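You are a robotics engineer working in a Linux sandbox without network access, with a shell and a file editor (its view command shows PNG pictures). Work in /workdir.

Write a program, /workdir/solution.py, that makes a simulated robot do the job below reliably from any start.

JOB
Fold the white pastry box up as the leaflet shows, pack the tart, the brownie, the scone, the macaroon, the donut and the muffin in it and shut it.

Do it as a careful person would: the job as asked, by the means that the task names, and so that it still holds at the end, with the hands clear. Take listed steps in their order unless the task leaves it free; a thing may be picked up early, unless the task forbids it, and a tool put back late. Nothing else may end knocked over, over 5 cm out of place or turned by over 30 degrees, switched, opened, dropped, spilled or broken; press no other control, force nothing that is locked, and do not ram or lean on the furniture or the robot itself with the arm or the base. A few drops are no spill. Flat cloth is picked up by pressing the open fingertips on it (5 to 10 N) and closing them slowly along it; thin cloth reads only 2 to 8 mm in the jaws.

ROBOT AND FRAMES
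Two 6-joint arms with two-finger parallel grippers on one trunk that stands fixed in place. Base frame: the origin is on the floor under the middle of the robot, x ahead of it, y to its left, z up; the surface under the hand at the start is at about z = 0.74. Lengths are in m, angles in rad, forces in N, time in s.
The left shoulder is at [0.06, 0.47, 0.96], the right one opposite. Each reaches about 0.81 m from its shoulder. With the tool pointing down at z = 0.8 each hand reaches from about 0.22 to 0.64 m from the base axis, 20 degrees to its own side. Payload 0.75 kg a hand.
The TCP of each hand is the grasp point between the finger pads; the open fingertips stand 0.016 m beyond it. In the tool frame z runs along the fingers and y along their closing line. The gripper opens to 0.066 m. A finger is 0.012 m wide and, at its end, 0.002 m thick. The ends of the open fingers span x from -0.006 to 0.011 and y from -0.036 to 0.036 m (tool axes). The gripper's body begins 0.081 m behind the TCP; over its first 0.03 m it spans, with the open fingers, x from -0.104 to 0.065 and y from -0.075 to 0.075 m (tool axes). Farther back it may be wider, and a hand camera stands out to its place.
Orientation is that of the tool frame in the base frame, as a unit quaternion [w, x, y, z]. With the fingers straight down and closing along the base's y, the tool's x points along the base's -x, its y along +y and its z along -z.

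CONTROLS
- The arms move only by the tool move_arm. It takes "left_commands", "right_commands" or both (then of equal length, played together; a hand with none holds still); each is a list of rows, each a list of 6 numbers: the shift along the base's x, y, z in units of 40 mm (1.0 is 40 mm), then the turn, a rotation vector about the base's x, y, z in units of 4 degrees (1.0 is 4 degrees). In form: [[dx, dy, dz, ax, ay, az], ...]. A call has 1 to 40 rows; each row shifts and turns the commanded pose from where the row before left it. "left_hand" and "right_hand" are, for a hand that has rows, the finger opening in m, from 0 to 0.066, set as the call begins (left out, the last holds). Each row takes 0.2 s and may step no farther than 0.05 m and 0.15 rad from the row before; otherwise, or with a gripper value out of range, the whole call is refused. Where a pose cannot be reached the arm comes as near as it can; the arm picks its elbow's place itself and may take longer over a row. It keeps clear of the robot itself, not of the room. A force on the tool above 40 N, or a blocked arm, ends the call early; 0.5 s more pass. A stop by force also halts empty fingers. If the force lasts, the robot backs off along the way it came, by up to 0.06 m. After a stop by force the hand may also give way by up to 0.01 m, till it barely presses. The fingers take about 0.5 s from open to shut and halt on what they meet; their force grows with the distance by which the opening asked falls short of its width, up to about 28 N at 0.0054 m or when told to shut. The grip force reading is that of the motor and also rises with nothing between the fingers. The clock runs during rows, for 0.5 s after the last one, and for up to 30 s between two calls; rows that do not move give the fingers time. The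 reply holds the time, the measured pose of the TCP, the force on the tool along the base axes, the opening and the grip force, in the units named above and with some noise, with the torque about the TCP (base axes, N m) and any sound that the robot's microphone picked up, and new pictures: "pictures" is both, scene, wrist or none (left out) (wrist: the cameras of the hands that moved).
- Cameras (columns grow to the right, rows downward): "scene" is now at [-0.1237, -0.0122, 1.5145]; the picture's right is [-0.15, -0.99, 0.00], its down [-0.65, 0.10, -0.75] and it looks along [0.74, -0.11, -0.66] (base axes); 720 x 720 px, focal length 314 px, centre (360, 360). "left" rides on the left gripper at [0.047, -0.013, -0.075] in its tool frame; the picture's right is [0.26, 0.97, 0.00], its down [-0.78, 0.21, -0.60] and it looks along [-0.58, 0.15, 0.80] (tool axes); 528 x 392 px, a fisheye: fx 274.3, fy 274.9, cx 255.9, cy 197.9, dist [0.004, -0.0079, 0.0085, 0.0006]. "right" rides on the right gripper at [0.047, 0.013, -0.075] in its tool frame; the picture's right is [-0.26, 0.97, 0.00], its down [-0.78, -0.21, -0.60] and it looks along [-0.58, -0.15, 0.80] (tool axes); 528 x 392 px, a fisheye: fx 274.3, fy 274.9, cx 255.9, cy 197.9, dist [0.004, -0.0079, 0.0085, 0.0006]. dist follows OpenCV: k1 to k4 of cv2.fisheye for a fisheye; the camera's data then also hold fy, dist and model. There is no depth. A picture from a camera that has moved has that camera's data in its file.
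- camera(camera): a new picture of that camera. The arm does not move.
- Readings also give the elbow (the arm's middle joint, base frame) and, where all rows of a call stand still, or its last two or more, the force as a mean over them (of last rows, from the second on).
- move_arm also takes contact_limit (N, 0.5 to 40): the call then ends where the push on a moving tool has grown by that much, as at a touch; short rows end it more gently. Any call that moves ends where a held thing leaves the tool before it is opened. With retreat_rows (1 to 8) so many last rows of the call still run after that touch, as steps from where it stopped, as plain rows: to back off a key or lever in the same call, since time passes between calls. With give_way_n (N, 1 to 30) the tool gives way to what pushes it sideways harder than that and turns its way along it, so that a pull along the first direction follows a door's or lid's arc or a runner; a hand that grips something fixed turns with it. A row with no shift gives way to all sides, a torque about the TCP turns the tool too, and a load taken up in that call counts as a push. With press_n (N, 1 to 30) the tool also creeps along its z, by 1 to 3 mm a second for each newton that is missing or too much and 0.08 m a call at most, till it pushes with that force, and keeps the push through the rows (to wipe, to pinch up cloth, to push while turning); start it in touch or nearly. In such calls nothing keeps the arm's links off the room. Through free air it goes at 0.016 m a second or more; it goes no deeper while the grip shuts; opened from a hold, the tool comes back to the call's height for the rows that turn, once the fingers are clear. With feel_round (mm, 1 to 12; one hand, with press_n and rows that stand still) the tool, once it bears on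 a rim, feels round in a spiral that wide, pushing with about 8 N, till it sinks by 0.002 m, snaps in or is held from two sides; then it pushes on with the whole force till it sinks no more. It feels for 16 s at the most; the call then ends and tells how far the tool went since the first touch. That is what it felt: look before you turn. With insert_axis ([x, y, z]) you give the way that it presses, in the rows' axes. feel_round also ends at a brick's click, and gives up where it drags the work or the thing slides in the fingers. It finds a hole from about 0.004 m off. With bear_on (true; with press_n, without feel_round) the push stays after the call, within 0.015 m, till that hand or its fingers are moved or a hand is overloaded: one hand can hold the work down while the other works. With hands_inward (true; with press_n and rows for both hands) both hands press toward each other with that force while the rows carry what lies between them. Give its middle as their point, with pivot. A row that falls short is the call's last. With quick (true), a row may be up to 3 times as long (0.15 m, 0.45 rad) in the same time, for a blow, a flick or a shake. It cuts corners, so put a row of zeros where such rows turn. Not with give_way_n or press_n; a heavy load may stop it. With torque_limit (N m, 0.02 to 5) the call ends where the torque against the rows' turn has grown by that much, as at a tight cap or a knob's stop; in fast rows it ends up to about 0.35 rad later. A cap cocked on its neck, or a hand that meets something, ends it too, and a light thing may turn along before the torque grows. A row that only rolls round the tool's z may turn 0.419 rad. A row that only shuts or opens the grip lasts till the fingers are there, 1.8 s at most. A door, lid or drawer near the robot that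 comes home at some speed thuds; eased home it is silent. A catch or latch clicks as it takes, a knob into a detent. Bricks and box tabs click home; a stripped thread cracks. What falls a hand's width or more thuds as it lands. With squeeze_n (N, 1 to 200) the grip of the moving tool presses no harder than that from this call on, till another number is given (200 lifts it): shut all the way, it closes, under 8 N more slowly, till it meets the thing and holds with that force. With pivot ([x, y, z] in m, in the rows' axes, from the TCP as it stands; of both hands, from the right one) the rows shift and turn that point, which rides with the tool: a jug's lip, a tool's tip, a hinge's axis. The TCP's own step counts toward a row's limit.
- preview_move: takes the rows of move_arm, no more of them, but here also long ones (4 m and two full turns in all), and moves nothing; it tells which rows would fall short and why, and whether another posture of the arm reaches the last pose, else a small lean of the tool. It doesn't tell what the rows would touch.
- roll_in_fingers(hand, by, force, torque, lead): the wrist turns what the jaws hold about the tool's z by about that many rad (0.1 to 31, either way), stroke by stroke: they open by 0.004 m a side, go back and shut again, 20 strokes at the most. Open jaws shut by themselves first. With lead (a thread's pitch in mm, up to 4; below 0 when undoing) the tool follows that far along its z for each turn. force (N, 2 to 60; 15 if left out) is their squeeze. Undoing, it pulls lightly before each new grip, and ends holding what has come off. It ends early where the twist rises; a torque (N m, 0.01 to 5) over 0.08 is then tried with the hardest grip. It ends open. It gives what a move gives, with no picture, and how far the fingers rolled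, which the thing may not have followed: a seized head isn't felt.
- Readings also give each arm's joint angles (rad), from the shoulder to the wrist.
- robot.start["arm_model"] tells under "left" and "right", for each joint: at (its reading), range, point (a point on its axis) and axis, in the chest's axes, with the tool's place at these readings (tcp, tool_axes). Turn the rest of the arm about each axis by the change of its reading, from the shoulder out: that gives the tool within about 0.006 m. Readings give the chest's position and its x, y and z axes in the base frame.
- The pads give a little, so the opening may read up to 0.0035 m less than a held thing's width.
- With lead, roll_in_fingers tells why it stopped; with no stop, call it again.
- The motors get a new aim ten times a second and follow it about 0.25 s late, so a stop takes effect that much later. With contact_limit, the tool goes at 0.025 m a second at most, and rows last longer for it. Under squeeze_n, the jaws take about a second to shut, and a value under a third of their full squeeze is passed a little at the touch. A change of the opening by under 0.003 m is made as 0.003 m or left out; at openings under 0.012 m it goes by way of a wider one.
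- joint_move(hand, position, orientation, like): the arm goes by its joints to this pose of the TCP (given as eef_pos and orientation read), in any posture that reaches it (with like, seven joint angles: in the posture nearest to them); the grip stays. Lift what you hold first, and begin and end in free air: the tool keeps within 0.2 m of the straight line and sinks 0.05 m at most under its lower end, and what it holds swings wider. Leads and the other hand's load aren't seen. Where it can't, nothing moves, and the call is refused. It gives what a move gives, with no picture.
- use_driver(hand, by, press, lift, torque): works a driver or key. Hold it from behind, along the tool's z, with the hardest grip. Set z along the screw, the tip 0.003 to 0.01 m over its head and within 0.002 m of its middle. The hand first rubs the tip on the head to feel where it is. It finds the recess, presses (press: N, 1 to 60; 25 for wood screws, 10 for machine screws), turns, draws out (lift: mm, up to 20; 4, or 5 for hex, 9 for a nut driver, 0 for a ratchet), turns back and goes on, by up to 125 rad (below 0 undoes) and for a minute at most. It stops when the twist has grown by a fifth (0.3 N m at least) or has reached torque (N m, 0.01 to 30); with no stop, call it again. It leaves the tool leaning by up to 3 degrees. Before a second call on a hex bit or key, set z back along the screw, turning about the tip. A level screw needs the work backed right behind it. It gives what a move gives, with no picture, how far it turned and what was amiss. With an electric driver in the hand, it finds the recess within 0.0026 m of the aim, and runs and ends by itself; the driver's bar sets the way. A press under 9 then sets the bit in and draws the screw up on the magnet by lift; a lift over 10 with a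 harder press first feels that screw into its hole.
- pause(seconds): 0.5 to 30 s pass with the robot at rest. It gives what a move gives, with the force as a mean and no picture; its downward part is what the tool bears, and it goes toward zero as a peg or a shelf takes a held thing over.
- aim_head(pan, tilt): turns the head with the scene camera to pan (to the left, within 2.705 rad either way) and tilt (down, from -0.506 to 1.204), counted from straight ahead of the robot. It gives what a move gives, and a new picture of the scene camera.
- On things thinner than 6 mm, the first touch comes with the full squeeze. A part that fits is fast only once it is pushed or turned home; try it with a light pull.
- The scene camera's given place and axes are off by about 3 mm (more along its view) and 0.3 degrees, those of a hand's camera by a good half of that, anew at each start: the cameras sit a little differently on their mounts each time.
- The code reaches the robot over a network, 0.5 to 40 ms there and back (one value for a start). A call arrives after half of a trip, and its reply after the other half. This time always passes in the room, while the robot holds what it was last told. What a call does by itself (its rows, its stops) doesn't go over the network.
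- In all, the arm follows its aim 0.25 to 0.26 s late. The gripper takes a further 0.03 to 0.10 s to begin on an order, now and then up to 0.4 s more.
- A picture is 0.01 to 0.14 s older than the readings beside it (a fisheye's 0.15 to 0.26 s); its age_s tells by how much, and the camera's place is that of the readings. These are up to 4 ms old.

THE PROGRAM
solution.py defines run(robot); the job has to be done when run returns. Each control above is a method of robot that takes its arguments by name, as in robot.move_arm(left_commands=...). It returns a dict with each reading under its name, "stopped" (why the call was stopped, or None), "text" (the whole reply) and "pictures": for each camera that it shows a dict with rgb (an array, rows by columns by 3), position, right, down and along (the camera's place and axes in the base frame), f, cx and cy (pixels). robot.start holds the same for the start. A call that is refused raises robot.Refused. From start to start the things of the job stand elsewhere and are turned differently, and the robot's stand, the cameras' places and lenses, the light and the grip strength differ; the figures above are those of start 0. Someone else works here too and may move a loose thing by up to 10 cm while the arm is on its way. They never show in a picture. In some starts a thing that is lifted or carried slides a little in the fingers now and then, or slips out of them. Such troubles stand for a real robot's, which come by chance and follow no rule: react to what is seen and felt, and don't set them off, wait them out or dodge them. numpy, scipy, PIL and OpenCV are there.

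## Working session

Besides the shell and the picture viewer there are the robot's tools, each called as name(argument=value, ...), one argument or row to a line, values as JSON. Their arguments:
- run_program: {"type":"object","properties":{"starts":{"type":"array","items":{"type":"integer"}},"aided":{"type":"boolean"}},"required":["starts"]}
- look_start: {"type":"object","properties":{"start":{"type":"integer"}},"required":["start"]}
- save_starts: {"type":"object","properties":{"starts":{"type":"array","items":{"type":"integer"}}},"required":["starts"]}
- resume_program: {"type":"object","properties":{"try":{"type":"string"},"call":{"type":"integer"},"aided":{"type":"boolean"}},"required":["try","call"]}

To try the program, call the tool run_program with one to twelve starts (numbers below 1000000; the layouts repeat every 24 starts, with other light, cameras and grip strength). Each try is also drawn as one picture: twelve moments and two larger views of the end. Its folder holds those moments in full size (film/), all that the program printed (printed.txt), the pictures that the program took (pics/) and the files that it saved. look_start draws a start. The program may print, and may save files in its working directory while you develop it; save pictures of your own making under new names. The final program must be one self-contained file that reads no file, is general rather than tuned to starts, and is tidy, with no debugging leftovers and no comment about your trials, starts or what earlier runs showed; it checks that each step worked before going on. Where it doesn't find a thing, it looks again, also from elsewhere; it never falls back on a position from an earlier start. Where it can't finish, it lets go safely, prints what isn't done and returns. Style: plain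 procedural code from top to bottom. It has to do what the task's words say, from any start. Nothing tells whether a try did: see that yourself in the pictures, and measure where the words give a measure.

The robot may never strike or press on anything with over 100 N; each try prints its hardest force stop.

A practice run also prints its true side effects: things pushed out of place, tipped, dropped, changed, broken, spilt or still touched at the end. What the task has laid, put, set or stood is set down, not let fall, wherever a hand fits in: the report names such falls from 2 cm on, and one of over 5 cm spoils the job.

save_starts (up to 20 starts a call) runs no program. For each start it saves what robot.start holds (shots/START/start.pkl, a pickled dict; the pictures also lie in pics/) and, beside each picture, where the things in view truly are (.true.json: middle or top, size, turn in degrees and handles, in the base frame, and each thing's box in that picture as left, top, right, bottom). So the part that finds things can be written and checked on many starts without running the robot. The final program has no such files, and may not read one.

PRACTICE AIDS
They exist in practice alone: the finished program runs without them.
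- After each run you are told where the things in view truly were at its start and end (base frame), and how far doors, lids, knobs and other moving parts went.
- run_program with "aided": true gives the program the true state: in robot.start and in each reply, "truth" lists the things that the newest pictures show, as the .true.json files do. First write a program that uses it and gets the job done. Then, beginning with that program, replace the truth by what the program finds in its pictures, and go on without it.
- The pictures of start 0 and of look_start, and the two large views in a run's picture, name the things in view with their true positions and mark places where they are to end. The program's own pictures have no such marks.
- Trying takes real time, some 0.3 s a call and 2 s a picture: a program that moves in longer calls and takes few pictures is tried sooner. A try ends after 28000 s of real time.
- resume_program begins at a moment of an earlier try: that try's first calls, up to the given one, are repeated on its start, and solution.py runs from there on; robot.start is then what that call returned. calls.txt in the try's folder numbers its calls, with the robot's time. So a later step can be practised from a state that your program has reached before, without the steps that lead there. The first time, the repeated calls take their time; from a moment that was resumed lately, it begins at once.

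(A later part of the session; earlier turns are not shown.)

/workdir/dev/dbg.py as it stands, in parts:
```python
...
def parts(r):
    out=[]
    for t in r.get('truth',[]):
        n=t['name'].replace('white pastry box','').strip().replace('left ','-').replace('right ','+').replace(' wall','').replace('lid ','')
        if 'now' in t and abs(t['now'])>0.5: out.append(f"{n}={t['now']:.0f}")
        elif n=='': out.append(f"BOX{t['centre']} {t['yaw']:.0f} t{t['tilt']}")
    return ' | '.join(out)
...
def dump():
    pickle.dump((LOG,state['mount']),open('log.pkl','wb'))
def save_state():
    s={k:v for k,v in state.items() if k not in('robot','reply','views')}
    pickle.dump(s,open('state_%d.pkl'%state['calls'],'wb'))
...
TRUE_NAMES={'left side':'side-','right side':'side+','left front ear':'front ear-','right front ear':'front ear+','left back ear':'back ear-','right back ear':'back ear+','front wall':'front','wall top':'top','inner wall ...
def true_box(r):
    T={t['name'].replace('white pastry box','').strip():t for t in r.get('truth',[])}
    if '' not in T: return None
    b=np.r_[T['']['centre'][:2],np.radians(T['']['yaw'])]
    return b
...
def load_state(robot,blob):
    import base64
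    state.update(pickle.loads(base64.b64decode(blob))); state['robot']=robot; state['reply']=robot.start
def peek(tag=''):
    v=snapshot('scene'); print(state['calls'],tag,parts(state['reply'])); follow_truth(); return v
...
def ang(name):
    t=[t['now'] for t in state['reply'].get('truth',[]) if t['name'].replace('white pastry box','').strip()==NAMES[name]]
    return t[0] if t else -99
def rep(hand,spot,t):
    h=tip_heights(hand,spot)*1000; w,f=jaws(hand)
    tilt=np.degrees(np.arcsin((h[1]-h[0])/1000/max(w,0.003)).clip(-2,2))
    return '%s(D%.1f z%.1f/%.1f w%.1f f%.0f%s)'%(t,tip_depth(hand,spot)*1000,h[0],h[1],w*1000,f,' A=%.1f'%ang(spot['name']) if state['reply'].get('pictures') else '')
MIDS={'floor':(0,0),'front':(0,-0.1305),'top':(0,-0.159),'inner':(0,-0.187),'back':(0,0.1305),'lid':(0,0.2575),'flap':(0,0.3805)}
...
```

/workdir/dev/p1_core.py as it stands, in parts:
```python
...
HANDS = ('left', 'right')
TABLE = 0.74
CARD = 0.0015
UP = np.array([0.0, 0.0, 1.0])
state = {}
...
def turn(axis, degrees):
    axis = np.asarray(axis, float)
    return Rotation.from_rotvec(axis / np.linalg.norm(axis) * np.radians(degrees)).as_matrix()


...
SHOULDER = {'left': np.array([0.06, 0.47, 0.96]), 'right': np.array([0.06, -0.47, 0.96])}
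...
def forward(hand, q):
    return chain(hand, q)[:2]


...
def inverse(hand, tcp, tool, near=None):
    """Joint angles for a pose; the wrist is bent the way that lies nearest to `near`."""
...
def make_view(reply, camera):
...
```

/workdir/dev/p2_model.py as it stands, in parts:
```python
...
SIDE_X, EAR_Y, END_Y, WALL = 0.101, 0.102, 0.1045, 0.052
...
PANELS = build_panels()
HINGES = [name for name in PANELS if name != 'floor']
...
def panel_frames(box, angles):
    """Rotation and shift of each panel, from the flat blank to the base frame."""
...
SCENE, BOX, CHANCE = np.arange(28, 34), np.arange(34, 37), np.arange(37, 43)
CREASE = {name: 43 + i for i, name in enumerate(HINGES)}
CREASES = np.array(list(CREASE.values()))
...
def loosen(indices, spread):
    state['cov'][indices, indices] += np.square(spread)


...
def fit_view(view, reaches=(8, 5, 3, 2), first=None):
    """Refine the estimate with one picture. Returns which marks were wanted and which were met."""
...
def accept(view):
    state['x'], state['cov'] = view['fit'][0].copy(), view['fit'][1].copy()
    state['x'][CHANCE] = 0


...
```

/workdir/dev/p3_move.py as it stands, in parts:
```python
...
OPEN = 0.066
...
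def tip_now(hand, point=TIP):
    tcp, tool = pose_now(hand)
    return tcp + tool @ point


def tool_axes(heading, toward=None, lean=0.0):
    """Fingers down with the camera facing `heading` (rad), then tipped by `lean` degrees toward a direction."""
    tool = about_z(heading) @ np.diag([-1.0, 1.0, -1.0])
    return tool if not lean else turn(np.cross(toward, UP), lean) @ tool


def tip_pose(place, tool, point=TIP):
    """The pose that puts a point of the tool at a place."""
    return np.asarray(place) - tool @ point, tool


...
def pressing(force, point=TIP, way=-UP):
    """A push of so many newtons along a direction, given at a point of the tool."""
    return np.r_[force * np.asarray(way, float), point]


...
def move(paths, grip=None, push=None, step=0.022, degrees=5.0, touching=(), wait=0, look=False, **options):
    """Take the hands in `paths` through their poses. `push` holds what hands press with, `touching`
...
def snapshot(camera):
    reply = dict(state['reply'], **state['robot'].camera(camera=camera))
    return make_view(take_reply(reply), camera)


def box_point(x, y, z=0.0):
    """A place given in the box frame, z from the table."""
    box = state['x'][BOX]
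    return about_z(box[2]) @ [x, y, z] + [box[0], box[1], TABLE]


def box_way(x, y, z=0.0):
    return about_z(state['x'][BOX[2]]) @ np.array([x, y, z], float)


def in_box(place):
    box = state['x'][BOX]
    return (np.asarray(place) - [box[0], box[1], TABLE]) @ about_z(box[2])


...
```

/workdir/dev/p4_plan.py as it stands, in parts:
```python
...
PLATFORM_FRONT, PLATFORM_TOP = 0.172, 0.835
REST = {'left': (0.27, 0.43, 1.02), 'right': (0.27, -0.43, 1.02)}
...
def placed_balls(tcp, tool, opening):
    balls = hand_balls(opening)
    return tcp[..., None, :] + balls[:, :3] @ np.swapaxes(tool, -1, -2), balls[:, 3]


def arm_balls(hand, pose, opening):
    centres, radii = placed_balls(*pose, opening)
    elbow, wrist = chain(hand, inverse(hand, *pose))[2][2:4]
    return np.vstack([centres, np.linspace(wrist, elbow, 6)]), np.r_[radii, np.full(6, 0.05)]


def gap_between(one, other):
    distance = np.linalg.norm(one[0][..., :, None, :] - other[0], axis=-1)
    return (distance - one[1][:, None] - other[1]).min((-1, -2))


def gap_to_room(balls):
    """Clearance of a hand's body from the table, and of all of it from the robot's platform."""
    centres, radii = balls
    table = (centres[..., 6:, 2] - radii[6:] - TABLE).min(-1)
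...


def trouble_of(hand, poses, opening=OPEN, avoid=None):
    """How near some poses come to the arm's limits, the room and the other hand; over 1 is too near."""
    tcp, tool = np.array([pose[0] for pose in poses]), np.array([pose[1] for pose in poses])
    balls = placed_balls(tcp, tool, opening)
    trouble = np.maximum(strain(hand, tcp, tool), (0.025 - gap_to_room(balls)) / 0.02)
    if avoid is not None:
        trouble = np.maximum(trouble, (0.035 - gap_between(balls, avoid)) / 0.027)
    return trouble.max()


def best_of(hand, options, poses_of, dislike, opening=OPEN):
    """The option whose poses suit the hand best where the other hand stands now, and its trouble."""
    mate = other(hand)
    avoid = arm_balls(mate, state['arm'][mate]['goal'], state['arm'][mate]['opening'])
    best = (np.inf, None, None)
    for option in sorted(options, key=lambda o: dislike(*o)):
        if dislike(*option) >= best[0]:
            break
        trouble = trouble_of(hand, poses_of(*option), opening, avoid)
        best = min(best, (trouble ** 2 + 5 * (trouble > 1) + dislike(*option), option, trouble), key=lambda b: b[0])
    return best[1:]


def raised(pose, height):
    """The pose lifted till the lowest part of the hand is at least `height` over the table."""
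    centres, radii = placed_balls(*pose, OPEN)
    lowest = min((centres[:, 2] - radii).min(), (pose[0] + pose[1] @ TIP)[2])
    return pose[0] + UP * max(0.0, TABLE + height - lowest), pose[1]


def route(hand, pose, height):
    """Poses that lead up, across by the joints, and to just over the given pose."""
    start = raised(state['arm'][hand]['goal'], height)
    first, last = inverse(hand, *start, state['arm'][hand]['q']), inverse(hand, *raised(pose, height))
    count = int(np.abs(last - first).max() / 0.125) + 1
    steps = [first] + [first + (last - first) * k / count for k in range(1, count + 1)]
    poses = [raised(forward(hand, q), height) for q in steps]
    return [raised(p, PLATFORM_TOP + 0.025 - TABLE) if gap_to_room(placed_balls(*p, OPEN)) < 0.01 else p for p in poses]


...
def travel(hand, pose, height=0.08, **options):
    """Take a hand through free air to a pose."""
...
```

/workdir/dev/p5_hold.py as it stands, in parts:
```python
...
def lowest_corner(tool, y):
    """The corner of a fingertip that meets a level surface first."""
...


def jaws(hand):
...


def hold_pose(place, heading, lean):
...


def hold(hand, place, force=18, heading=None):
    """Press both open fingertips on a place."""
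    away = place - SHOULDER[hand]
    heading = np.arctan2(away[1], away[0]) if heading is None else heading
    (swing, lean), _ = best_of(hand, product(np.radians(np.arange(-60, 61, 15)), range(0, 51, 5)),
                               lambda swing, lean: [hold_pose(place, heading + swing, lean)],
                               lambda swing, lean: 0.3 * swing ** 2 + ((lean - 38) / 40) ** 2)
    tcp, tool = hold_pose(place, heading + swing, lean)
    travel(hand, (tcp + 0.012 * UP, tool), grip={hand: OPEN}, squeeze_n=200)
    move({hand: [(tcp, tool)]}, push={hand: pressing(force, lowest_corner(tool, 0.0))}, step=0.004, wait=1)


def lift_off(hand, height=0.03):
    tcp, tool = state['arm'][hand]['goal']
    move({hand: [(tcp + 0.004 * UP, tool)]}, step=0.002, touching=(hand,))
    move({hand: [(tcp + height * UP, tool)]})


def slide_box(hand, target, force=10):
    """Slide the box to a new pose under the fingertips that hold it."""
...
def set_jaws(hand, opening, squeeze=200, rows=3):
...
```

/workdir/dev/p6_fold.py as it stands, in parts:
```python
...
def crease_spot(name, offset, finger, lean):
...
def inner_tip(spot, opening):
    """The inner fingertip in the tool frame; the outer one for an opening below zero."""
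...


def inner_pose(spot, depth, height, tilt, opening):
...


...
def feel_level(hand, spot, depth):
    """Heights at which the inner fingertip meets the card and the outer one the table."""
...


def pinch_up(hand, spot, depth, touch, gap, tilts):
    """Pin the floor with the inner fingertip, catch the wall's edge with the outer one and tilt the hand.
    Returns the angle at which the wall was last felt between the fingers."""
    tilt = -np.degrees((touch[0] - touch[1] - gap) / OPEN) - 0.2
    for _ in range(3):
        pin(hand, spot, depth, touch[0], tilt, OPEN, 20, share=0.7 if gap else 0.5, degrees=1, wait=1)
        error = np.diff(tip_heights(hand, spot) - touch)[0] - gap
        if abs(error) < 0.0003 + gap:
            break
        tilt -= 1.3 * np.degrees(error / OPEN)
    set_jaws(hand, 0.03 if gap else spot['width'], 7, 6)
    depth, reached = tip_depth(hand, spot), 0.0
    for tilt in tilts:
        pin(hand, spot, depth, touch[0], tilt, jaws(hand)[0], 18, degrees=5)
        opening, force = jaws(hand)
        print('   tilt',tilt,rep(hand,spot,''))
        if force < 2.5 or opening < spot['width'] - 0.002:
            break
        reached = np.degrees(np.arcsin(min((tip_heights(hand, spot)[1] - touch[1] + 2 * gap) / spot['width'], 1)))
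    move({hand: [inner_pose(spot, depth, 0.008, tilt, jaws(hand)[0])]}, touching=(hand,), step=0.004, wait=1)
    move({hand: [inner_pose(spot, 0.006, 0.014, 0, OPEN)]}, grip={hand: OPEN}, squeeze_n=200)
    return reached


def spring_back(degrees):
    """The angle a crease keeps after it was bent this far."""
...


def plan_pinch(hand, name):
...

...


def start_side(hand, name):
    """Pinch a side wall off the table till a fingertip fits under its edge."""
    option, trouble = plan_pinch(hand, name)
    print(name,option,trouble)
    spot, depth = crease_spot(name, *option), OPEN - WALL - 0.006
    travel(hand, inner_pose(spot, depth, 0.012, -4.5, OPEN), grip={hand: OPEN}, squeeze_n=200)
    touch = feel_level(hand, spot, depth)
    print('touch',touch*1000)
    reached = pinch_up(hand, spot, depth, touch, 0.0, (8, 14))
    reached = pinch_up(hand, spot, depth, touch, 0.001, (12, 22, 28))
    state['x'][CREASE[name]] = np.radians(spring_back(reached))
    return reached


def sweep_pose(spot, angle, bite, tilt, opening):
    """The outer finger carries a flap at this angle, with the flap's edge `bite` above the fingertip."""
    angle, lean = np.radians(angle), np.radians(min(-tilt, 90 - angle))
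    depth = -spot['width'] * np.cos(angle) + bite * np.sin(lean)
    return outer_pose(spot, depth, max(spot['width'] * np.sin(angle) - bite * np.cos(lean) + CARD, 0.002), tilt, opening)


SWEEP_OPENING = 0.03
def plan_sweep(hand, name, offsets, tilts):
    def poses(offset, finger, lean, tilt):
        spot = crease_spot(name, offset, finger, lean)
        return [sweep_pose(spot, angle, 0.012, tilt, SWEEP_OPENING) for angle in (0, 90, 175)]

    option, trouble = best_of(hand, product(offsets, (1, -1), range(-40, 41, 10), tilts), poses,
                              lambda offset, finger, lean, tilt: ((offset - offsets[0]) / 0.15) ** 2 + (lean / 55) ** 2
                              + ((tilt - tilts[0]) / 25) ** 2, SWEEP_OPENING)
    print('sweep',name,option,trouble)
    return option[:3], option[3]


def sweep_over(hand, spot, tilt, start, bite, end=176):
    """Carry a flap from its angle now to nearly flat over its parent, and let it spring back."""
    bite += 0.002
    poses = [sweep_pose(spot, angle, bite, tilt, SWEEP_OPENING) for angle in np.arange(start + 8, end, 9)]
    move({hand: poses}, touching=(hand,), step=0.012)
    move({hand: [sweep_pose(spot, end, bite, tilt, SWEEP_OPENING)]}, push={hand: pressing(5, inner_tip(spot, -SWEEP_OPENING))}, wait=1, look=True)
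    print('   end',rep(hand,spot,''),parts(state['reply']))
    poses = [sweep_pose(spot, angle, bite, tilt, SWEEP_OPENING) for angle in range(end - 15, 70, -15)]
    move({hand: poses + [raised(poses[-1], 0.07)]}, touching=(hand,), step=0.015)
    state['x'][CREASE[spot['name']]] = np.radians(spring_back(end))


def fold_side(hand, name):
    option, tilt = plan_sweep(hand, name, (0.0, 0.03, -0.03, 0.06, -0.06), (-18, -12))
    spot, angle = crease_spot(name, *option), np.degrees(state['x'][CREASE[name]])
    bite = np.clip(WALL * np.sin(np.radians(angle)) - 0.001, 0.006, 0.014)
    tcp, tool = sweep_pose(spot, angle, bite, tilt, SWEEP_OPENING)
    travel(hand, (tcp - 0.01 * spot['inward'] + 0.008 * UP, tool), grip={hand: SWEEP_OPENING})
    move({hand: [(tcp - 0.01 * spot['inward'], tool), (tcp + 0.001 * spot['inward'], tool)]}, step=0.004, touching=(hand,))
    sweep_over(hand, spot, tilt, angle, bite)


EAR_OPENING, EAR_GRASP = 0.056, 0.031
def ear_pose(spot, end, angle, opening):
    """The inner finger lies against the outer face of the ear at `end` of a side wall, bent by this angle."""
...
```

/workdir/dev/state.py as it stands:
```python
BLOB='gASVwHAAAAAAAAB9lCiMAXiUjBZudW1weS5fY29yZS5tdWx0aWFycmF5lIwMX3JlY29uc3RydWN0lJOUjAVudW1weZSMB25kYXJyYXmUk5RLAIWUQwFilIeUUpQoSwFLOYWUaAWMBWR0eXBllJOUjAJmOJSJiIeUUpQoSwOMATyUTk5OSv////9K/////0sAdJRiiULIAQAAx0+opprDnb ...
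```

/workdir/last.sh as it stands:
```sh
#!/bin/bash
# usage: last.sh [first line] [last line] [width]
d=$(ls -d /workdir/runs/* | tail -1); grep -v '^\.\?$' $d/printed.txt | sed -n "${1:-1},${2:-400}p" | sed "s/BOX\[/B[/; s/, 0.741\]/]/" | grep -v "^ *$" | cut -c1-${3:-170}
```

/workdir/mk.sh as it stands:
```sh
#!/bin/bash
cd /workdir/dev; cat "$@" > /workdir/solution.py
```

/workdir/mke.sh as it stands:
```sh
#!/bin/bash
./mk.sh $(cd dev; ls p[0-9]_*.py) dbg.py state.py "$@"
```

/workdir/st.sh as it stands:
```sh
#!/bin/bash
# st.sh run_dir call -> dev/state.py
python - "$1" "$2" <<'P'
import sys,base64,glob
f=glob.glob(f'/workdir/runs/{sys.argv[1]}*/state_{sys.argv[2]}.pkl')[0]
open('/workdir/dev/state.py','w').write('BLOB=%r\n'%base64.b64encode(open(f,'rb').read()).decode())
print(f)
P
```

```bash
cd /workdir; ./last.sh 1 80 220
```

```text
16  B[0.434, 0.222] -4 t0
bias [-1.8  6.5 12.4]
side- (np.float64(0.020000000000000018), -1, 0) 0.1690941442475426
touch [2.7 1.2]
   tilt 8 (D-2.8 z3.0/10.1 w52.1 f1)
   tilt 12 (D-3.2 z2.9/12.9 w49.7 f2)
reached 0.0
31  B[0.42, 0.223] -5 t0
side+ (np.float64(1.3877787807814457e-17), -1, 0) 0.5204193411189406
touch [ 1.4 -1.1]
   tilt 8 (D6.5 z1.6/10.6 w59.1 f5)
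   tilt 14 (D6.6 z1.8/16.6 w58.6 f8)
   tilt 12 (D10.7 z1.8/14.5 w60.2 f5)
   tilt 22 (D9.8 z2.0/24.2 w58.3 f5)
   tilt 28 (D8.6 z2.4/29.6 w56.7 f5)
reached 39.00202027595589
51  B[0.413, 0.224] -6 t0 | +side=15
54  B[0.413, 0.224] -6 t0 | +side=15
sweep side+ (0.03, -1, 20, -12) 0.5405512739938665
   end (D56.3 z23.4/18.3 w29.7 f0 A=148.5) B[0.412, 0.225] -5 t0 | +side=148 | +front ear=-12 | +back ear=-13
60  B[0.41, 0.226] -4 t0 | +side=79 | +front ear=-2 | +back ear=-2
sweep side- (-0.06, 1, -40, -12) 0.7759861145157261
   end (D73.3 z10.0/3.7 w29.7 f0 A=0.0) B[0.41, 0.226] -5 t0 | +front ear=-2
66  B[0.41, 0.226] -5 t0 | +front ear=-2
ear front ear+ -1 20 0.8156523010677619
  140 B[0.41, 0.226] -5 t0 | +front ear=-1 | +side=135 | +back ear=-2
  shut (0.0, 7.7) B[0.41, 0.226] -5 t0 | +front ear=-1 | +side=106 | +back ear=-2
74  B[0.41, 0.226] -4 t0 | +front ear=-1 | +side=81 | +back ear=-3
ear front ear- 1 -10 0.7437459770441299
  !! 75 ['stopped in row 13 (left hand): the force on the tool passed its limit at 40 N (the readings are from after the stop) (hand on the other arm); the comm']
  !! 76 ['stopped in row 5 (left hand): the force on the tool passed its limit at 46 N (the readings are from after the stop) (hand on the other arm); the comma']
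  140 B[0.383, 0.239] -5 t0 | wall top=-1 | inner=1 | +front ear=-1 | +side=79
  !! 78 ['stopped in row 4 (left hand): the force on the tool passed its limit at 44 N (the readings are from after the stop) (hand on the other arm); the comma']
  !! 79 ['stopped in row 4 (left hand): the force on the tool passed its limit at 48 N (the readings are from after the stop) (hand on the other arm); the comma']
  shut (0.0184, 0.0) B[0.382, 0.239] -5 t0 | wall top=-1 | inner=1 | +front ear=-1 | +side=79
  !! 80 ['stopped in row 4 (left hand): the force on the tool passed its limit at 47 N (the readings are from after the stop) (hand on the other arm); the comma']
82  B[0.382, 0.239] -5 t0 | wall top=-1 | inner=1 | +front ear=-1 | +side=79
ear back ear- 1 0 1.1075476879990107
  140 B[0.382, 0.24] -5 t0 | wall top=-1 | inner=1 | -back ear=1 | +front ear=-1
  shut (0.0, 23.6) B[0.382, 0.24] -5 t0 | wall top=-1 | inner=1 | -back ear=1 | +front ear=-1
90  B[0.382, 0.24] -5 t0 | wall top=-1 | inner=1 | -back ear=1 | +front ear=-1
ear back ear+ 1 0 0.0
  140 B[0.355, 0.209] -3 t0 | inner=1 | +front ear=-1 | +side=107
  shut (0.0, 0.0) B[0.354, 0.209] -3 t0 | +back ear=-1 | inner=1 | +front ear=-1 | +side=82
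98  B[0.343, 0.213] 1 t0 | inner=1 | +back ear=-1 | +front ear=-1 | +side=80
```

```bash
cd /workdir; ls runs/031_start5/pics | grep png | tr '\n' ' '; sed -n '1,3p;60,76p' runs/031_start5/calls.txt | cut -c1-150
```

```text
023_scene.png 024_scene.png 041_left.png 042_scene.png 067_left.png 068_scene.png 072_scene.png 077_left.png 079_scene.png 084_left.png 086_scene.png 090_scene.png 092_left.png 095_scene.png 098_scene.png 100_left.png 103_scene.png 106_scene.png 108_left.png 111_scene.png 115_scene.png 117_left.png 120_scene.png 1 4.9 s move_arm
2 8.0 s move_arm
3 13.0 s move_arm
60 129.4 s camera
61 133.0 s move_arm
62 134.5 s move_arm
63 138.8 s move_arm
64 139.9 s move_arm
65 142.5 s move_arm
66 142.5 s camera
67 146.7 s move_arm
68 150.2 s move_arm
69 150.2 s camera
70 151.0 s move_arm
71 152.7 s move_arm
72 153.8 s move_arm
73 154.7 s move_arm
74 154.7 s camera
75 157.8 s move_arm
76 159.2 s move_arm
```

```bash
cd /workdir; python - <<'E'
import cv2,numpy as np
d='runs/031_start5/pics/'
a=[cv2.resize(cv2.imread(d+n+'_scene.png')[270:490,180:476],(528,392),interpolation=cv2.INTER_CUBIC) for n in ('086','090')]
b=[cv2.imread(d+n+'_left.png') for n in ('077','092')]
cv2.imwrite('pics/m.png',np.vstack([np.hstack(a),np.hstack(b)]))
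E
```

```text
(no output)
```

View /workdir/pics/m.png

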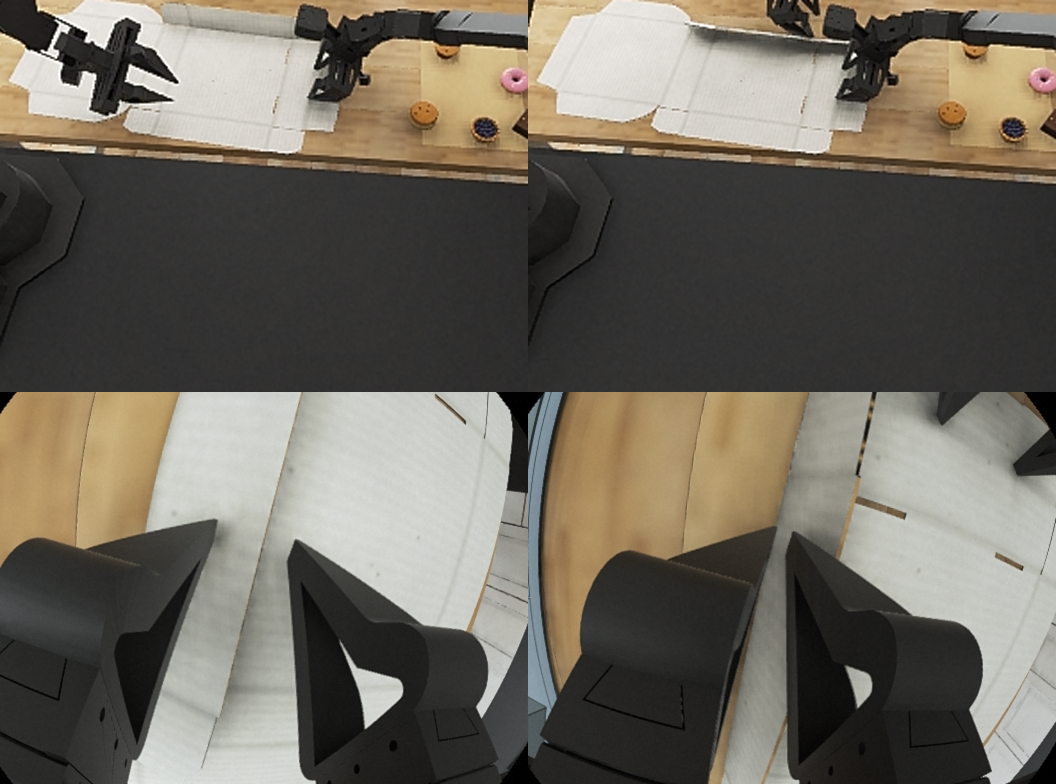

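```bash
cd /workdir; ./st.sh 031 60
cat > dev/e16.py <<'E'
def angs(*names):
    return ' '.join('%s=%.1f'%(n,ang(n)) for n in names)
def run(robot):
    load_state(robot,BLOB); peek(); hand='left'
    name='back ear+'; side='side+'; end=box_way(0,1); spot=crease_spot(side,0,-1,0)
    travel(hand,ear_pose(spot,end,-28,EAR_OPENING),grip={hand:EAR_OPENING})
    for a in (-15,-5,5,15,25,40,60):
        move({hand:[ear_pose(spot,end,a,EAR_OPENING)]},touching=(hand,),look=True,wait=1)
        print(a,in_box(tip_now(hand,inner_tip(spot,EAR_OPENING)))*1000,angs(side,name))
    move({hand:[ear_pose(spot,end,a,EAR_OPENING) for a in (30,0,-28)]},touching=(hand,))
    move({hand:[raised(state['arm'][hand]['goal'],0.08)]}); peek()
    # grasp the ear and spin
    def grasp(a,lean_out):
        tilt=turn(-spot['along'],-lean_out); up=tilt@UP
        hinge=spot['at']+EAR_Y*end; sw=turn(up,a*np.sign(np.cross(end,spot['inward'])@UP))
        return tip_pose(hinge+sw@(0.03*end)+0.028*up,sw@tilt@spot['tool'])
    travel(hand,grasp(0,10),grip={hand:0.04}); set_jaws(hand,0,200,5)
    for a in (0,10,20,35,50,70,90):
        move({hand:[grasp(a,10)]},touching=(hand,),look=True,wait=1); print('spin',a,angs(side,name),jaws(hand),state['reply']['left_torque'])
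    set_jaws(hand,0.04); move({hand:[raised(state['arm'][hand]['goal'],0.08)]}); peek()
    print(' '*3500)
E
./mke.sh e16.py
```

```text
/workdir/runs/031_start5/state_60.pkl
```

resume_program(
  try="031_start5",
  call=60,
  aided=true,
)

```text
start 5: the program ran to its end; ended at 157 s after 24 calls; force stops 0; side effects: tart box inner is still touched; picture: runs/032_start5/film.png
truly, at the start (base frame, m): white pastry box middle [0.415, 0.226, 0.741], turned -4.0 degrees; tart middle [0.314, -0.241, 0.751], turned -155.0 degrees; white pastry box inside top [0.415, 0.227, 0.742], turned -4.0 degrees; brownie middle [0.333, -0.323, 0.751], turned -35.0 degrees; scone middle [0.337, -0.135, 0.753], turned -80.0 degrees; macaroon middle [0.547, -0.065, 0.754], turned -7.0 degrees; donut middle [0.428, -0.306, 0.75], turned 150.0 degrees; muffin middle [0.493, -0.182, 0.755], turned 65.0 degrees; white pastry box left front ear middle [0.28, 0.103, 0.741], turned to -0.0 degrees (shut 90.0, open 0.0); white pastry box front wall middle [0.406, 0.095, 0.741], turned to -0.0 degrees (shut 90.0, open 0.0); white pastry box wall top middle [0.405, 0.067, 0.741], turned to -0.0 degrees (shut 90.0, open 0.0); white pastry box inner wall middle [0.403, 0.039, 0.741], turned to -0.0 degrees (shut 90.0, open 0.0); white pastry box left side middle [0.288, 0.234, 0.741], turned to 0.0 degrees (shut 90.0, open 0.0); white pastry box right front ear middle [0.533, 0.086, 0.741], turned to -0.0 degrees (shut 90.0, open 0.0); white pastry box right side middle [0.542, 0.217, 0.741], turned to 0.0 degrees (shut 90.0, open 0.0); white pastry box left back ear middle [0.298, 0.364, 0.741], turned to 0.0 degrees (shut 90.0, open 0.0)
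truly, at the end (base frame, m): white pastry box middle [0.409, 0.226, 0.741], turned -4.0 degrees; tart middle [0.314, -0.241, 0.751], turned -155.0 degrees; white pastry box inside top [0.409, 0.227, 0.742], turned -4.0 degrees; brownie middle [0.333, -0.323, 0.751], turned -35.0 degrees; scone middle [0.337, -0.135, 0.753], turned -80.0 degrees; donut middle [0.428, -0.306, 0.75], turned 150.0 degrees; muffin middle [0.493, -0.182, 0.755], turned 65.0 degrees; white pastry box wall top middle [0.397, 0.067, 0.741], turned to -0.4 degrees (shut 90.0, open 0.0); white pastry box inner wall middle [0.395, 0.039, 0.741], turned to 0.5 degrees (shut 90.0, open 0.0); white pastry box front wall middle [0.399, 0.095, 0.741], turned to 0.1 degrees (shut 90.0, open 0.0); white pastry box right back ear middle [0.508, 0.343, 0.77], turned to 36.0 degrees (shut 90.0, open 0.0); white pastry box right front ear middle [0.506, 0.087, 0.766], turned to -2.2 degrees (shut 90.0, open 0.0); white pastry box left front ear middle [0.273, 0.104, 0.741], turned to 0.9 degrees (shut 90.0, open 0.0); white pastry box back wall middle [0.419, 0.356, 0.741], turned to -0.3 degrees (shut 90.0, open 0.0); white pastry box right side middle [0.515, 0.218, 0.767], turned to 78.8 degrees (shut 90.0, open 0.0); white pastry box right lid wing middle [0.547, 0.478, 0.741], turned to 0.0 degrees (shut 90.0, open 0.0)
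truly, parts that move: white pastry box left front ear turns from 90 (shut) to 0 (open) degrees: -0 at the start, -0 to 0.9 on the way, 0.9 at the end; white pastry box front wall turns from 90 (shut) to 0 (open) degrees: -0 at the start, -0.6 to 0.9 on the way, 0.1 at the end; white pastry box wall top turns from 90 (shut) to 0 (open) degrees: -0 at the start, -0.4 to 0.1 on the way, -0.4 at the end; white pastry box inner wall turns from 90 (shut) to 0 (open) degrees: -0 at the start, -0 to 0.7 on the way, 0.5 at the end; white pastry box left side turns from 90 (shut) to 0 (open) degrees: 0 at the start, 0 to 0 on the way, 0 at the end; white pastry box right front ear turns from 90 (shut) to 0 (open) degrees: -0 at the start, -12.4 to -0 on the way, -2.2 at the end; white pastry box right side turns from 90 (shut) to 0 (open) degrees: 0 at the start, 0 to 148.5 on the way, 78.8 at the end; white pastry box left back ear turns from 90 (shut) to 0 (open) degrees: 0 at the start, 0 to 0 on the way, 0 at the end
```

```bash
cd /workdir; ./last.sh 1 80 220
```

```text
61  B[0.41, 0.226] -4 t0 | +side=79 | +front ear=-2 | +back ear=-2
-15 [122.5 134.2  32.5] side+=79.9 back ear+=-0.3
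-5 [118.9 137.4  33.7] side+=81.7 back ear+=3.6
5 [113.9 139.3  33.5] side+=86.5 back ear+=6.0
15 [108.2 140.   33.2] side+=91.1 back ear+=8.2
25 [102.2 140.3  32.3] side+=96.9 back ear+=10.3
40 [ 94.1 140.1  31.8] side+=106.0 back ear+=11.0
60 [ 84.8 132.5  32.7] side+=118.6 back ear+=10.4
72  B[0.41, 0.226] -4 t0 | +back ear=1 | -front ear=1 | +side=79
spin 0 side+=80.8 back ear+=-0.2 (0.0008, 30.2) [-0.38, -0.28, 0.15]
spin 10 side+=80.5 back ear+=9.1 (0.0008, 31.4) [-0.04, 0.26, -0.05]
spin 20 side+=80.6 back ear+=19.4 (0.0008, 30.5) [0.15, 0.29, -0.08]
spin 35 side+=80.2 back ear+=34.6 (0.0008, 30.8) [0.04, 0.27, -0.07]
spin 50 side+=80.3 back ear+=49.8 (0.0008, 31.2) [0.06, 0.0, -0.08]
spin 70 side+=80.3 back ear+=69.9 (0.0008, 30.8) [0.08, 0.26, -0.08]
  !! 81 ['left hand out of reach, approached as far as the arm can: row 2 (row 2: joint 6 at its end (1 is at the shoulder); short by 0.004 m and 0.07 rad)']
spin 90 side+=80.4 back ear+=75.6 (0.0008, 31.7) [0.08, 0.2, -0.08]
84  B[0.409, 0.226] -4 t0 | +back ear=36 | +front ear=-2 | -front ear=1 | +side=79
```

```bash
cd /workdir
python - <<'E'
s=open('/workdir/dev/p4_plan.py').read()
a=s.index('def best_of'); b=s.index('def raised')
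s=s[:a]+'''def swept_balls(hand, poses, opening):
    balls = [arm_balls(hand, pose, opening) for pose in poses]
    return np.vstack([b[0] for b in balls]), np.concatenate([b[1] for b in balls])


def in_the_way(hand):
    """The balls of the other arm as it stands."""
    arm = state['arm'][other(hand)]
    return arm_balls(other(hand), arm['goal'], arm['opening'])


def best_of(hand, options, poses_of, dislike, opening=OPEN, avoid=None):
    """The option whose poses suit the hand best, and its trouble."""
    best = (np.inf, None, None)
    for option in sorted(options, key=lambda o: dislike(*o)):
        if dislike(*option) >= best[0]:
            break
        trouble = trouble_of(hand, poses_of(*option), opening, avoid)
        best = min(best, (trouble ** 2 + 5 * (trouble > 1) + dislike(*option), option, trouble), key=lambda b: b[0])
    return best[1:]


'''+s[b:]
s=s.replace("(0.035 - gap_between(balls, avoid)) / 0.027","(0.05 - gap_between(balls, avoid)) / 0.032")
a=s.index('def route')
s=s[:a]+'''def route(hand, pose, height, retreat):
    """Poses that lead up, across by the joints, and to just over the given pose.
    On the way across, the waist swings outward by `retreat`."""
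    start = raised(state['arm'][hand]['goal'], height)
    first, last = inverse(hand, *start, state['arm'][hand]['q']), inverse(hand, *raised(pose, height))
    count = int((np.abs(last - first).max() + 2 * retreat) / 0.125) + 1
    outward = np.array([retreat if hand == 'left' else -retreat, 0, 0, 0, 0, 0])
    steps = [first + (last - first) * t + outward * min(1, 4 * t, 4 - 4 * t) for t in np.linspace(0, 1, count + 1)]
    poses = [raised(forward(hand, q), height) for q in steps]
    return [raised(p, PLATFORM_TOP + 0.025 - TABLE) if gap_to_room(placed_balls(*p, OPEN)) < 0.015 else p for p in poses]


def other(hand):
    return HANDS[1 - HANDS.index(hand)]


def rest_pose(hand):
    return np.array(REST[hand]), tool_axes(0.0)


def travel(hand, pose, height=0.08, **options):
    """Take a hand through free air to a pose, by a way that keeps clear of the other arm."""
    avoid, best = in_the_way(hand), (-np.inf, None)
    for retreat, extra in ((0, 0), (0.2, 0), (0, 0.08), (0.4, 0), (0.4, 0.08), (0.7, 0.08)):
        poses = route(hand, pose, height + extra, retreat)
        gaps = [gap_between(arm_balls(hand, p, OPEN), avoid) for p in poses]
        best = max(best, (min(gaps), poses), key=lambda b: b[0])
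        if min(gaps) >= min(0.04, gaps[0], gaps[-1]):
            break
    return move({hand: best[1] + [pose]}, step=0.04, degrees=8.0, **options)

'''
open('/workdir/dev/p4_plan.py','w').write(s)

s=open('/workdir/dev/p5_hold.py').read()
a=s.index('def hold(hand'); b=s.index('def lift_off')
s=s[:a]+'''def plan_hold(hand, places, avoid=None):
    """The best pose for pressing both open fingertips on one of some places of the box, the first ones preferred."""
    def pose(index, swing, lean):
        place = box_point(*places[index])
        away = place - SHOULDER[hand]
        return hold_pose(place, np.arctan2(away[1], away[0]) + swing, lean)

    option, trouble = best_of(hand, product(range(len(places)), np.radians(np.arange(-45, 46, 15)), range(5, 51, 5)),
                              lambda *o: [pose(*o)],
                              lambda index, swing, lean: 0.03 * index + 0.3 * swing ** 2 + ((lean - 38) / 50) ** 2, OPEN, avoid)
    return pose(*option), trouble


def hold(hand, pose, force=18):
    travel(hand, (pose[0] + 0.012 * UP, pose[1]), grip={hand: OPEN}, squeeze_n=200)
    move({hand: [pose]}, push={hand: pressing(force, lowest_corner(pose[1], 0.0))}, step=0.004, wait=1)


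def is_pressing(hand):
    return bool(state['arm'][hand]['push'][:3].any())


def hold_for(worker, poses, opening, places):
    """Have the other hand hold the box down at one of the places, clear of the worker's poses."""
    hand, avoid = other(worker), swept_balls(worker, poses, opening)
    if is_pressing(hand) and gap_between(in_the_way(worker), avoid) > 0.03:
        return
    pose, trouble = plan_hold(hand, places, avoid)
    print('   hold',in_box(pose[0])*1000,trouble,gap_between(arm_balls(hand,pose,OPEN),avoid))
    if is_pressing(hand):
        lift_off(hand)
    if gap_between(arm_balls(hand, raised(pose, 0.06), OPEN), in_the_way(hand)) < 0.03:
        travel(worker, rest_pose(worker))
    hold(hand, pose)


def look_close(hand, moved=0.005):
    """Fit the box to the picture that came with the hand's last move."""
    view = make_view(state['reply'], hand)
    loosen(BOX, [moved, moved, 4 * moved])
    before=state['x'][BOX].copy()
    count, share = fit_view(view, (16, 10, 6, 4, 3, 2))
    if count >= 15 and share > 0.4:
        accept(view)
    print('   look',count,'%.2f'%share,'step',(state['x'][BOX]-before)*1000,'vs truth',truth_error())
    return view


'''+s[b:]
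open('/workdir/dev/p5_hold.py','w').write(s)

s=open('/workdir/dev/p6_fold.py').read()
a=s.index('def start_side'); b=s.index('def sweep_pose')
s=s[:a]+'''def start_side(hand, name):
    """Pinch a side wall off the table till a fingertip fits under its edge."""
    option, trouble = plan_pinch(hand, name)
    print(name,option,trouble)
    depth = OPEN - WALL - 0.006
    travel(hand, inner_pose(crease_spot(name, *option), depth, 0.018, -4.5, OPEN), grip={hand: OPEN}, squeeze_n=200, look=True)
    look_close(hand)
    spot = crease_spot(name, *option)
    move({hand: [inner_pose(spot, depth, 0.012, -4.5, OPEN)]})
    touch = feel_level(hand, spot, depth)
    print('touch',touch*1000,rep(hand,spot,''))
    reached = pinch_up(hand, spot, depth, touch, 0.0, (8, 14))
    look_close(hand)
    reached = pinch_up(hand, crease_spot(name, *option), depth, touch, 0.001, (12, 22, 28))
    state['x'][CREASE[name]] = np.radians(spring_back(reached))
    look_close(hand)
    return reached


'''+s[b:]
s=s.replace("0.006, 0.014, 0, OPEN)]}, grip={hand: OPEN}, squeeze_n=200)","0.006, 0.016, 0, OPEN)]}, grip={hand: OPEN}, squeeze_n=200, look=True)")
s=s.replace("return option[:3], option[3]","return option[:3], option[3], poses(*option)")
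s=s.replace("bite, end=176)","bite, end=152)").replace("for angle in (0, 90, 175)]","for angle in (0, 90, 150)]")
a=s.index('def fold_side')
s=s[:a]+'''FRONT_HOLDS = [(0, -0.16), (0.05, -0.16), (-0.05, -0.16), (0, -0.185), (0.06, -0.185), (-0.06, -0.185)]


def fold_side(hand, name):
    option, tilt, poses = plan_sweep(hand, name, (0.0, 0.03, -0.03, 0.06, -0.06), (-18, -12))
    hold_for(hand, poses, SWEEP_OPENING, FRONT_HOLDS)
    angle = np.degrees(state['x'][CREASE[name]])
    bite = np.clip(WALL * np.sin(np.radians(angle)) - 0.001, 0.006, 0.014)
    spot = crease_spot(name, *option)
    tcp, tool = sweep_pose(spot, angle, bite, tilt, SWEEP_OPENING)
    travel(hand, (tcp - 0.01 * spot['inward'] + 0.02 * UP, tool), grip={hand: SWEEP_OPENING}, look=True)
    look_close(hand)
    spot = crease_spot(name, *option)
    tcp, tool = sweep_pose(spot, angle, bite, tilt, SWEEP_OPENING)
    move({hand: [(tcp - 0.008 * spot['inward'], tool), (tcp + 0.001 * spot['inward'], tool)]}, step=0.004, touching=(hand,))
    sweep_over(hand, spot, tilt, angle, bite)


def ear_pose(name, flip, lean, angle, height=0.036):
    """The jaws hold an ear, bent by this angle, near its free end; the side wall is held nearly upright."""
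    end, inward = box_way(*PANELS[name][2]), -box_way(*PANELS[PANELS[name][0]][2])
    slant = turn(np.cross(inward, UP), 6)
    swing = slant @ turn(np.cross(end, inward), angle)
    tool = tool_axes(np.arctan2(end[1], end[0]) + flip * np.pi, end, lean)
    hinge = box_point(0, 0, CARD) + EAR_Y * end - SIDE_X * inward
    return tip_pose(hinge + swing @ (0.04 * end + height * UP), swing @ tool)


def plan_ear(hand, name):
    return best_of(hand, product((0, 1), range(-20, 21, 5)),
                   lambda flip, lean: [ear_pose(name, flip, lean, angle) for angle in range(0, 151, 25)],
                   lambda flip, lean: (lean / 30) ** 2, 0.01)


def fold_ear(hand, name):
    option, trouble = plan_ear(hand, name)
    print('ear',name,option,trouble)
    hold_for(hand, [ear_pose(name, *option, angle) for angle in range(0, 151, 25)], 0.02, FRONT_HOLDS)
    travel(hand, ear_pose(name, *option, 0, 0.07), grip={hand: 0.04}, squeeze_n=200, look=True)
    look_close(hand)
    move({hand: [ear_pose(name, *option, 0)]}, step=0.01)
    set_jaws(hand, 0.0, 200, 4)
    print('  grasp',jaws(hand))
    move({hand: [ear_pose(name, *option, angle) for angle in range(8, 153, 8)]}, degrees=8.2, touching=(hand,), wait=2, look=True)
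    print('  end',jaws(hand),parts(state['reply']))
    move({hand: [ear_pose(name, *option, angle) for angle in range(144, 79, -8)]}, degrees=8.2, touching=(hand,))
    set_jaws(hand, 0.025)
    move({hand: [ear_pose(name, *option, 80, 0.075)]})
    state['x'][CREASE[name]] = np.radians(78)

'''
open('/workdir/dev/p6_fold.py','w').write(s)

s=open('/workdir/dev/dbg.py').read()
s+='''
def truth_pose(r):
    b=true_box(r); seen={}; A=state['x'][CREASES].copy()
    for t in r.get('truth',[]):
        k=t['name'].replace('white pastry box','').strip(); n='floor' if k=='' else TRUE_NAMES.get(k)
        if n: seen[n]=t['centre']
        if n and n!='floor': A[HINGES.index(n)]=np.radians(t['now'])
    if b is None: return None,A
    def res(p):
        fr=panel_frames(p,A)
        return np.r_[np.concatenate([(fr[n][0]@[*MIDS[n],0]+fr[n][1]-c)[:2] for n,c in seen.items()]),(p[2]-b[2])*0.1]
    return least_squares(res,b,loss='soft_l1',f_scale=0.001).x,A
def truth_error():
    b,A=truth_pose(state['reply'])
    return None if b is None else (state['x'][BOX]-b)*1000
def see(tag='',moved=0.01):
    v=snapshot('scene'); state['x'][CREASES]=truth_pose(state['reply'])[1]
    loosen(BOX,[moved,moved,4*moved]); f=fit_view(v,(8,5,3,2,2)); accept(v)
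    print(state['calls'],tag,parts(state['reply']),'fit %d %.2f'%f,truth_error())
'''
open('/workdir/dev/dbg.py','w').write(s)
E
cat > dev/e15.py <<'E'
def shift(hand,target):
    if not is_pressing(hand): hold(hand,plan_hold(hand,[(0,0)])[0])
    slide_box(hand,np.array(target))
def run(robot):
    load_state(robot,BLOB); see()
    shift('left',(0.43,0.28,-0.05)); lift_off('left'); see()
    for name in ('side-','side+'):
        print('reached',start_side('left',name)); move({'left':[raised(state['arm']['left']['goal'],0.06)]}); see()
    save_state()
    for name in ('side+','side-'):
        fold_side('left',name); see(); save_state()
    for name in ('back ear-','front ear-'):
        fold_ear('left',name); see(); save_state()
    travel('left',rest_pose('left')); shift('right',(0.375,0.28,state['x'][BOX[2]])); lift_off('right'); see(); save_state()
    for name in ('back ear+','front ear+'):
        fold_ear('left',name); see(); save_state()
    dump()
    print(' '*3500)
E
./st.sh 028 15; ./mke.sh e15.py
```

```text
/workdir/runs/028_start5/state_15.pkl
```

resume_program(
  try="028_start5",
  call=15,
  aided=true,
)

```text
start 5: the program ran to its end; ended at 251 s after 104 calls; force stops 0; side effects: tart box inner is still touched; picture: runs/033_start5/film.png
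truly, at the start (base frame, m): white pastry box middle [0.415, 0.226, 0.741], turned -4.0 degrees; tart middle [0.314, -0.241, 0.751], turned -155.0 degrees; white pastry box inside top [0.415, 0.227, 0.742], turned -4.0 degrees; brownie middle [0.333, -0.323, 0.751], turned -35.0 degrees; scone middle [0.337, -0.135, 0.753], turned -80.0 degrees; macaroon middle [0.547, -0.065, 0.754], turned -7.0 degrees; donut middle [0.428, -0.306, 0.75], turned 150.0 degrees; muffin middle [0.493, -0.182, 0.755], turned 65.0 degrees; white pastry box left front ear middle [0.28, 0.103, 0.741], turned to -0.0 degrees (shut 90.0, open 0.0); white pastry box front wall middle [0.406, 0.095, 0.741], turned to -0.0 degrees (shut 90.0, open 0.0); white pastry box wall top middle [0.405, 0.067, 0.741], turned to -0.0 degrees (shut 90.0, open 0.0); white pastry box inner wall middle [0.403, 0.039, 0.741], turned to -0.0 degrees (shut 90.0, open 0.0); white pastry box left side middle [0.288, 0.234, 0.741], turned to 0.0 degrees (shut 90.0, open 0.0); white pastry box right front ear middle [0.533, 0.086, 0.741], turned to -0.0 degrees (shut 90.0, open 0.0); white pastry box right side middle [0.542, 0.217, 0.741], turned to 0.0 degrees (shut 90.0, open 0.0); white pastry box left back ear middle [0.298, 0.364, 0.741], turned to 0.0 degrees (shut 90.0, open 0.0)
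truly, at the end (base frame, m): white pastry box middle [0.417, 0.269, 0.741], turned -5.0 degrees; tart middle [0.314, -0.241, 0.751], turned -155.0 degrees; white pastry box inside top [0.417, 0.27, 0.742], turned -5.0 degrees; brownie middle [0.333, -0.323, 0.751], turned -35.0 degrees; scone middle [0.337, -0.135, 0.753], turned -80.0 degrees; macaroon middle [0.547, -0.065, 0.754], turned -7.0 degrees; muffin middle [0.493, -0.182, 0.755], turned 65.0 degrees; white pastry box left front ear middle [0.279, 0.15, 0.741], turned to 0.0 degrees (shut 90.0, open 0.0); white pastry box front wall middle [0.405, 0.139, 0.741], turned to -0.0 degrees (shut 90.0, open 0.0); white pastry box wall top middle [0.402, 0.11, 0.741], turned to -0.2 degrees (shut 90.0, open 0.0); white pastry box inner wall middle [0.4, 0.083, 0.741], turned to 0.3 degrees (shut 90.0, open 0.0); white pastry box right front ear middle [0.513, 0.128, 0.766], turned to -1.0 degrees (shut 90.0, open 0.0); white pastry box right side middle [0.525, 0.259, 0.766], turned to 73.1 degrees (shut 90.0, open 0.0); white pastry box left side middle [0.29, 0.281, 0.741], turned to 0.0 degrees (shut 90.0, open 0.0); white pastry box back wall middle [0.429, 0.399, 0.741], turned to 0.0 degrees (shut 90.0, open 0.0); white pastry box right back ear middle [0.537, 0.388, 0.766], turned to -0.9 degrees (shut 90.0, open 0.0)
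truly, parts that move: white pastry box left front ear turns from 90 (shut) to 0 (open) degrees: -0 at the start, -0 to 0.1 on the way, 0 at the end; white pastry box front wall turns from 90 (shut) to 0 (open) degrees: -0 at the start, -0 to -0 on the way, -0 at the end; white pastry box wall top turns from 90 (shut) to 0 (open) degrees: -0 at the start, -0.6 to -0 on the way, -0.2 at the end; white pastry box inner wall turns from 90 (shut) to 0 (open) degrees: -0 at the start, -0 to 0.7 on the way, 0.3 at the end; white pastry box left side turns from 90 (shut) to 0 (open) degrees: 0 at the start, 0 to 10 on the way, 0 at the end; white pastry box right front ear turns from 90 (shut) to 0 (open) degrees: -0 at the start, -3 to -0 on the way, -1 at the end; white pastry box right side turns from 90 (shut) to 0 (open) degrees: 0 at the start, 0 to 142.1 on the way, 73.1 at the end; white pastry box left back ear turns from 90 (shut) to 0 (open) degrees: 0 at the start, 0 to 0 on the way, 0 at the end
```

```bash
cd /workdir; ./last.sh 1 90 200
```

```text
16  B[0.434, 0.222] -4 t0 fit 440 0.97 [-2.5  6.2 12.9]
22  B[0.435, 0.265] -4 t0 fit 423 0.95 [-2.8  6.3 11.2]
side- (np.float64(0.04000000000000002), -1, 0) 0.27886772306332586
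   look 73 0.72 step [ 2.6 -1.7  4.6] vs truth [-0.2  4.5 15.6]
touch [3.1 1.6] (D5.8 z3.1/4.0 w65.9 f0)
   tilt 8 (D-0.6 z3.4/10.9 w55.4 f5)
   tilt 14 (D-2.2 z3.6/16.0 w51.3 f1)
   look 74 0.69 step [ -5.8  -1.  -18.3] vs truth [-0.3  2.1 12.5]
   tilt 12 (D-6.7 z3.4/11.8 w39.7 f0)
   look 70 0.67 step [ -8.4  -1.7 -16.2] vs truth [-0.3  2.5 12.6]
reached 0.0
39  B[0.421, 0.264] -6 t0 fit 406 0.92 [-2.5  5.9 11.8]
side+ (np.float64(-0.039999999999999994), 1, 0) 0.5212988838452257
   look 43 0.55 step [ 0.8 -0.2 -4.9] vs truth [-1.6  5.6  7.6]
touch [ 1.4 -1.6] (D9.2 z1.4/2.1 w65.9 f0)
   tilt 8 (D1.5 z1.2/9.3 w54.3 f8)
   tilt 14 (D1.3 z1.8/15.2 w54.0 f8)
   look 43 0.57 step [-2.  -3.5 -5.8] vs truth [-1.1  2.2  3.8]
   tilt 12 (D7.7 z1.7/14.0 w60.8 f5)
   tilt 22 (D8.0 z1.8/23.9 w59.7 f7)
   tilt 28 (D8.1 z2.0/29.4 w59.1 f5)
   look 29 0.57 step [-1.9  1.  -5.7] vs truth [-2.   5.1  4.3]
reached 39.341767203234696
58  B[0.417, 0.262] -6 t0 | +side=14 fit 502 0.98 [-2.6  5.8 10.5]
sweep side+ (0.03, -1, 20, -12) 0.48569718774365805
   hold [ -50.2 -161.8   18.3] 0.33895228226022855 0.17012795397628472
   look 90 0.81 step [ 1.7 -2.4 -9.3] vs truth [-0.7  2.3 -3.2]
   end (D61.1 z29.0/23.3 w30.0 f0 A=142.1) B[0.415, 0.265] -5 t0 | +side=142 | inner=1 | +back ear=-3 | +front ear=-3
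66  B[0.415, 0.265] -5 t0 | wall top=-1 | inner=1 | +side=73 | +back ear=-1 | +front ear=-1 fit 449 0.98 [-2.6  5.6  6.4]
sweep side- (-0.06, 1, -30, -12) 0.6290695146920495
   look 31 0.76 step [3.3 1.1 7.3] vs truth [ 0.4  6.6 14.8]
   end (D65.9 z27.3/21.1 w30.0 f0 A=0.0) B[0.415, 0.265] -5 t0 | wall top=-1 | inner=1 | +front ear=-1 | +back ear=-1
72  B[0.415, 0.265] -5 t0 | wall top=-1 | inner=1 | +front ear=-1 fit 373 0.94 [-2.8  5.8  9. ]
ear back ear- (0, 0) 0.45211790893634396
   look 114 0.52 step [1.6 1.  6.6] vs truth [-1.2  6.8 15.6]
  grasp (0.0, 24.1)
  end (0.0, 24.0) B[0.415, 0.266] -5 t0 | wall top=-1 | inner=1 | +front ear=-1 | +side=73
80  B[0.415, 0.266] -5 t0 | wall top=-1 | inner=1 | +front ear=-1 fit 381 0.95 [-2.3  6.   9.6]
ear front ear- (0, 0) 0.0
   hold [  59.9 -191.5   17.2] 0.8074875316608537 0.03295713579728993
   look 29 0.53 step [ 1.6 -0.3  1.3] vs truth [-1.1  5.3 12.9]
  grasp (0.0, 24.4)
  end (0.0, 24.1) B[0.416, 0.266] -5 t0 | +front ear=-1 | +side=73
92  B[0.416, 0.266] -5 t0 | +front ear=-1 | +side=73 fit 439 0.98 [-2.   5.5 10.9]
97  B[0.416, 0.266] -5 t0 | +front ear=-1 | +side=73 fit 218 0.53 [-60.7  10.7   0.5]
ear back ear+ (1, 0) 0.0
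   hold [  -1.  -161.5   18.3] 0.3424608521540402 0.15267897023551433
   look 28 0.13 step [0. 0. 0.] vs truth [-61.3   9.7   0.5]
  grasp (0.0, 24.6)
  end (0.0, 23.5) B[0.417, 0.267] -5 t0 | +back ear=-1 | +side=73 | +front ear=-1
107  B[0.417, 0.268] -5 t0 | +back ear=-1 | +side=73 fit 193 0.53 [-61.5  11.3  -4. ]
ear front ear+ (1, 5) 0.03658594925518165
   hold [ -50.1 -160.2   18.4] 0.24747743397191455 0.04610302998009645
   look 82 0.30 step [0. 0. 0.] vs truth [-61.5   9.9  -7.9]
  grasp (0.0, 24.5)
  end (0.0, 23.8) B[0.417, 0.269] -5 t0 | +front ear=-1 | +side=73
119  B[0.417, 0.269] -5 t0 | +front ear=-1 | +side=73 fit 198 0.51 [-61.4  10.8  -1.9]
```

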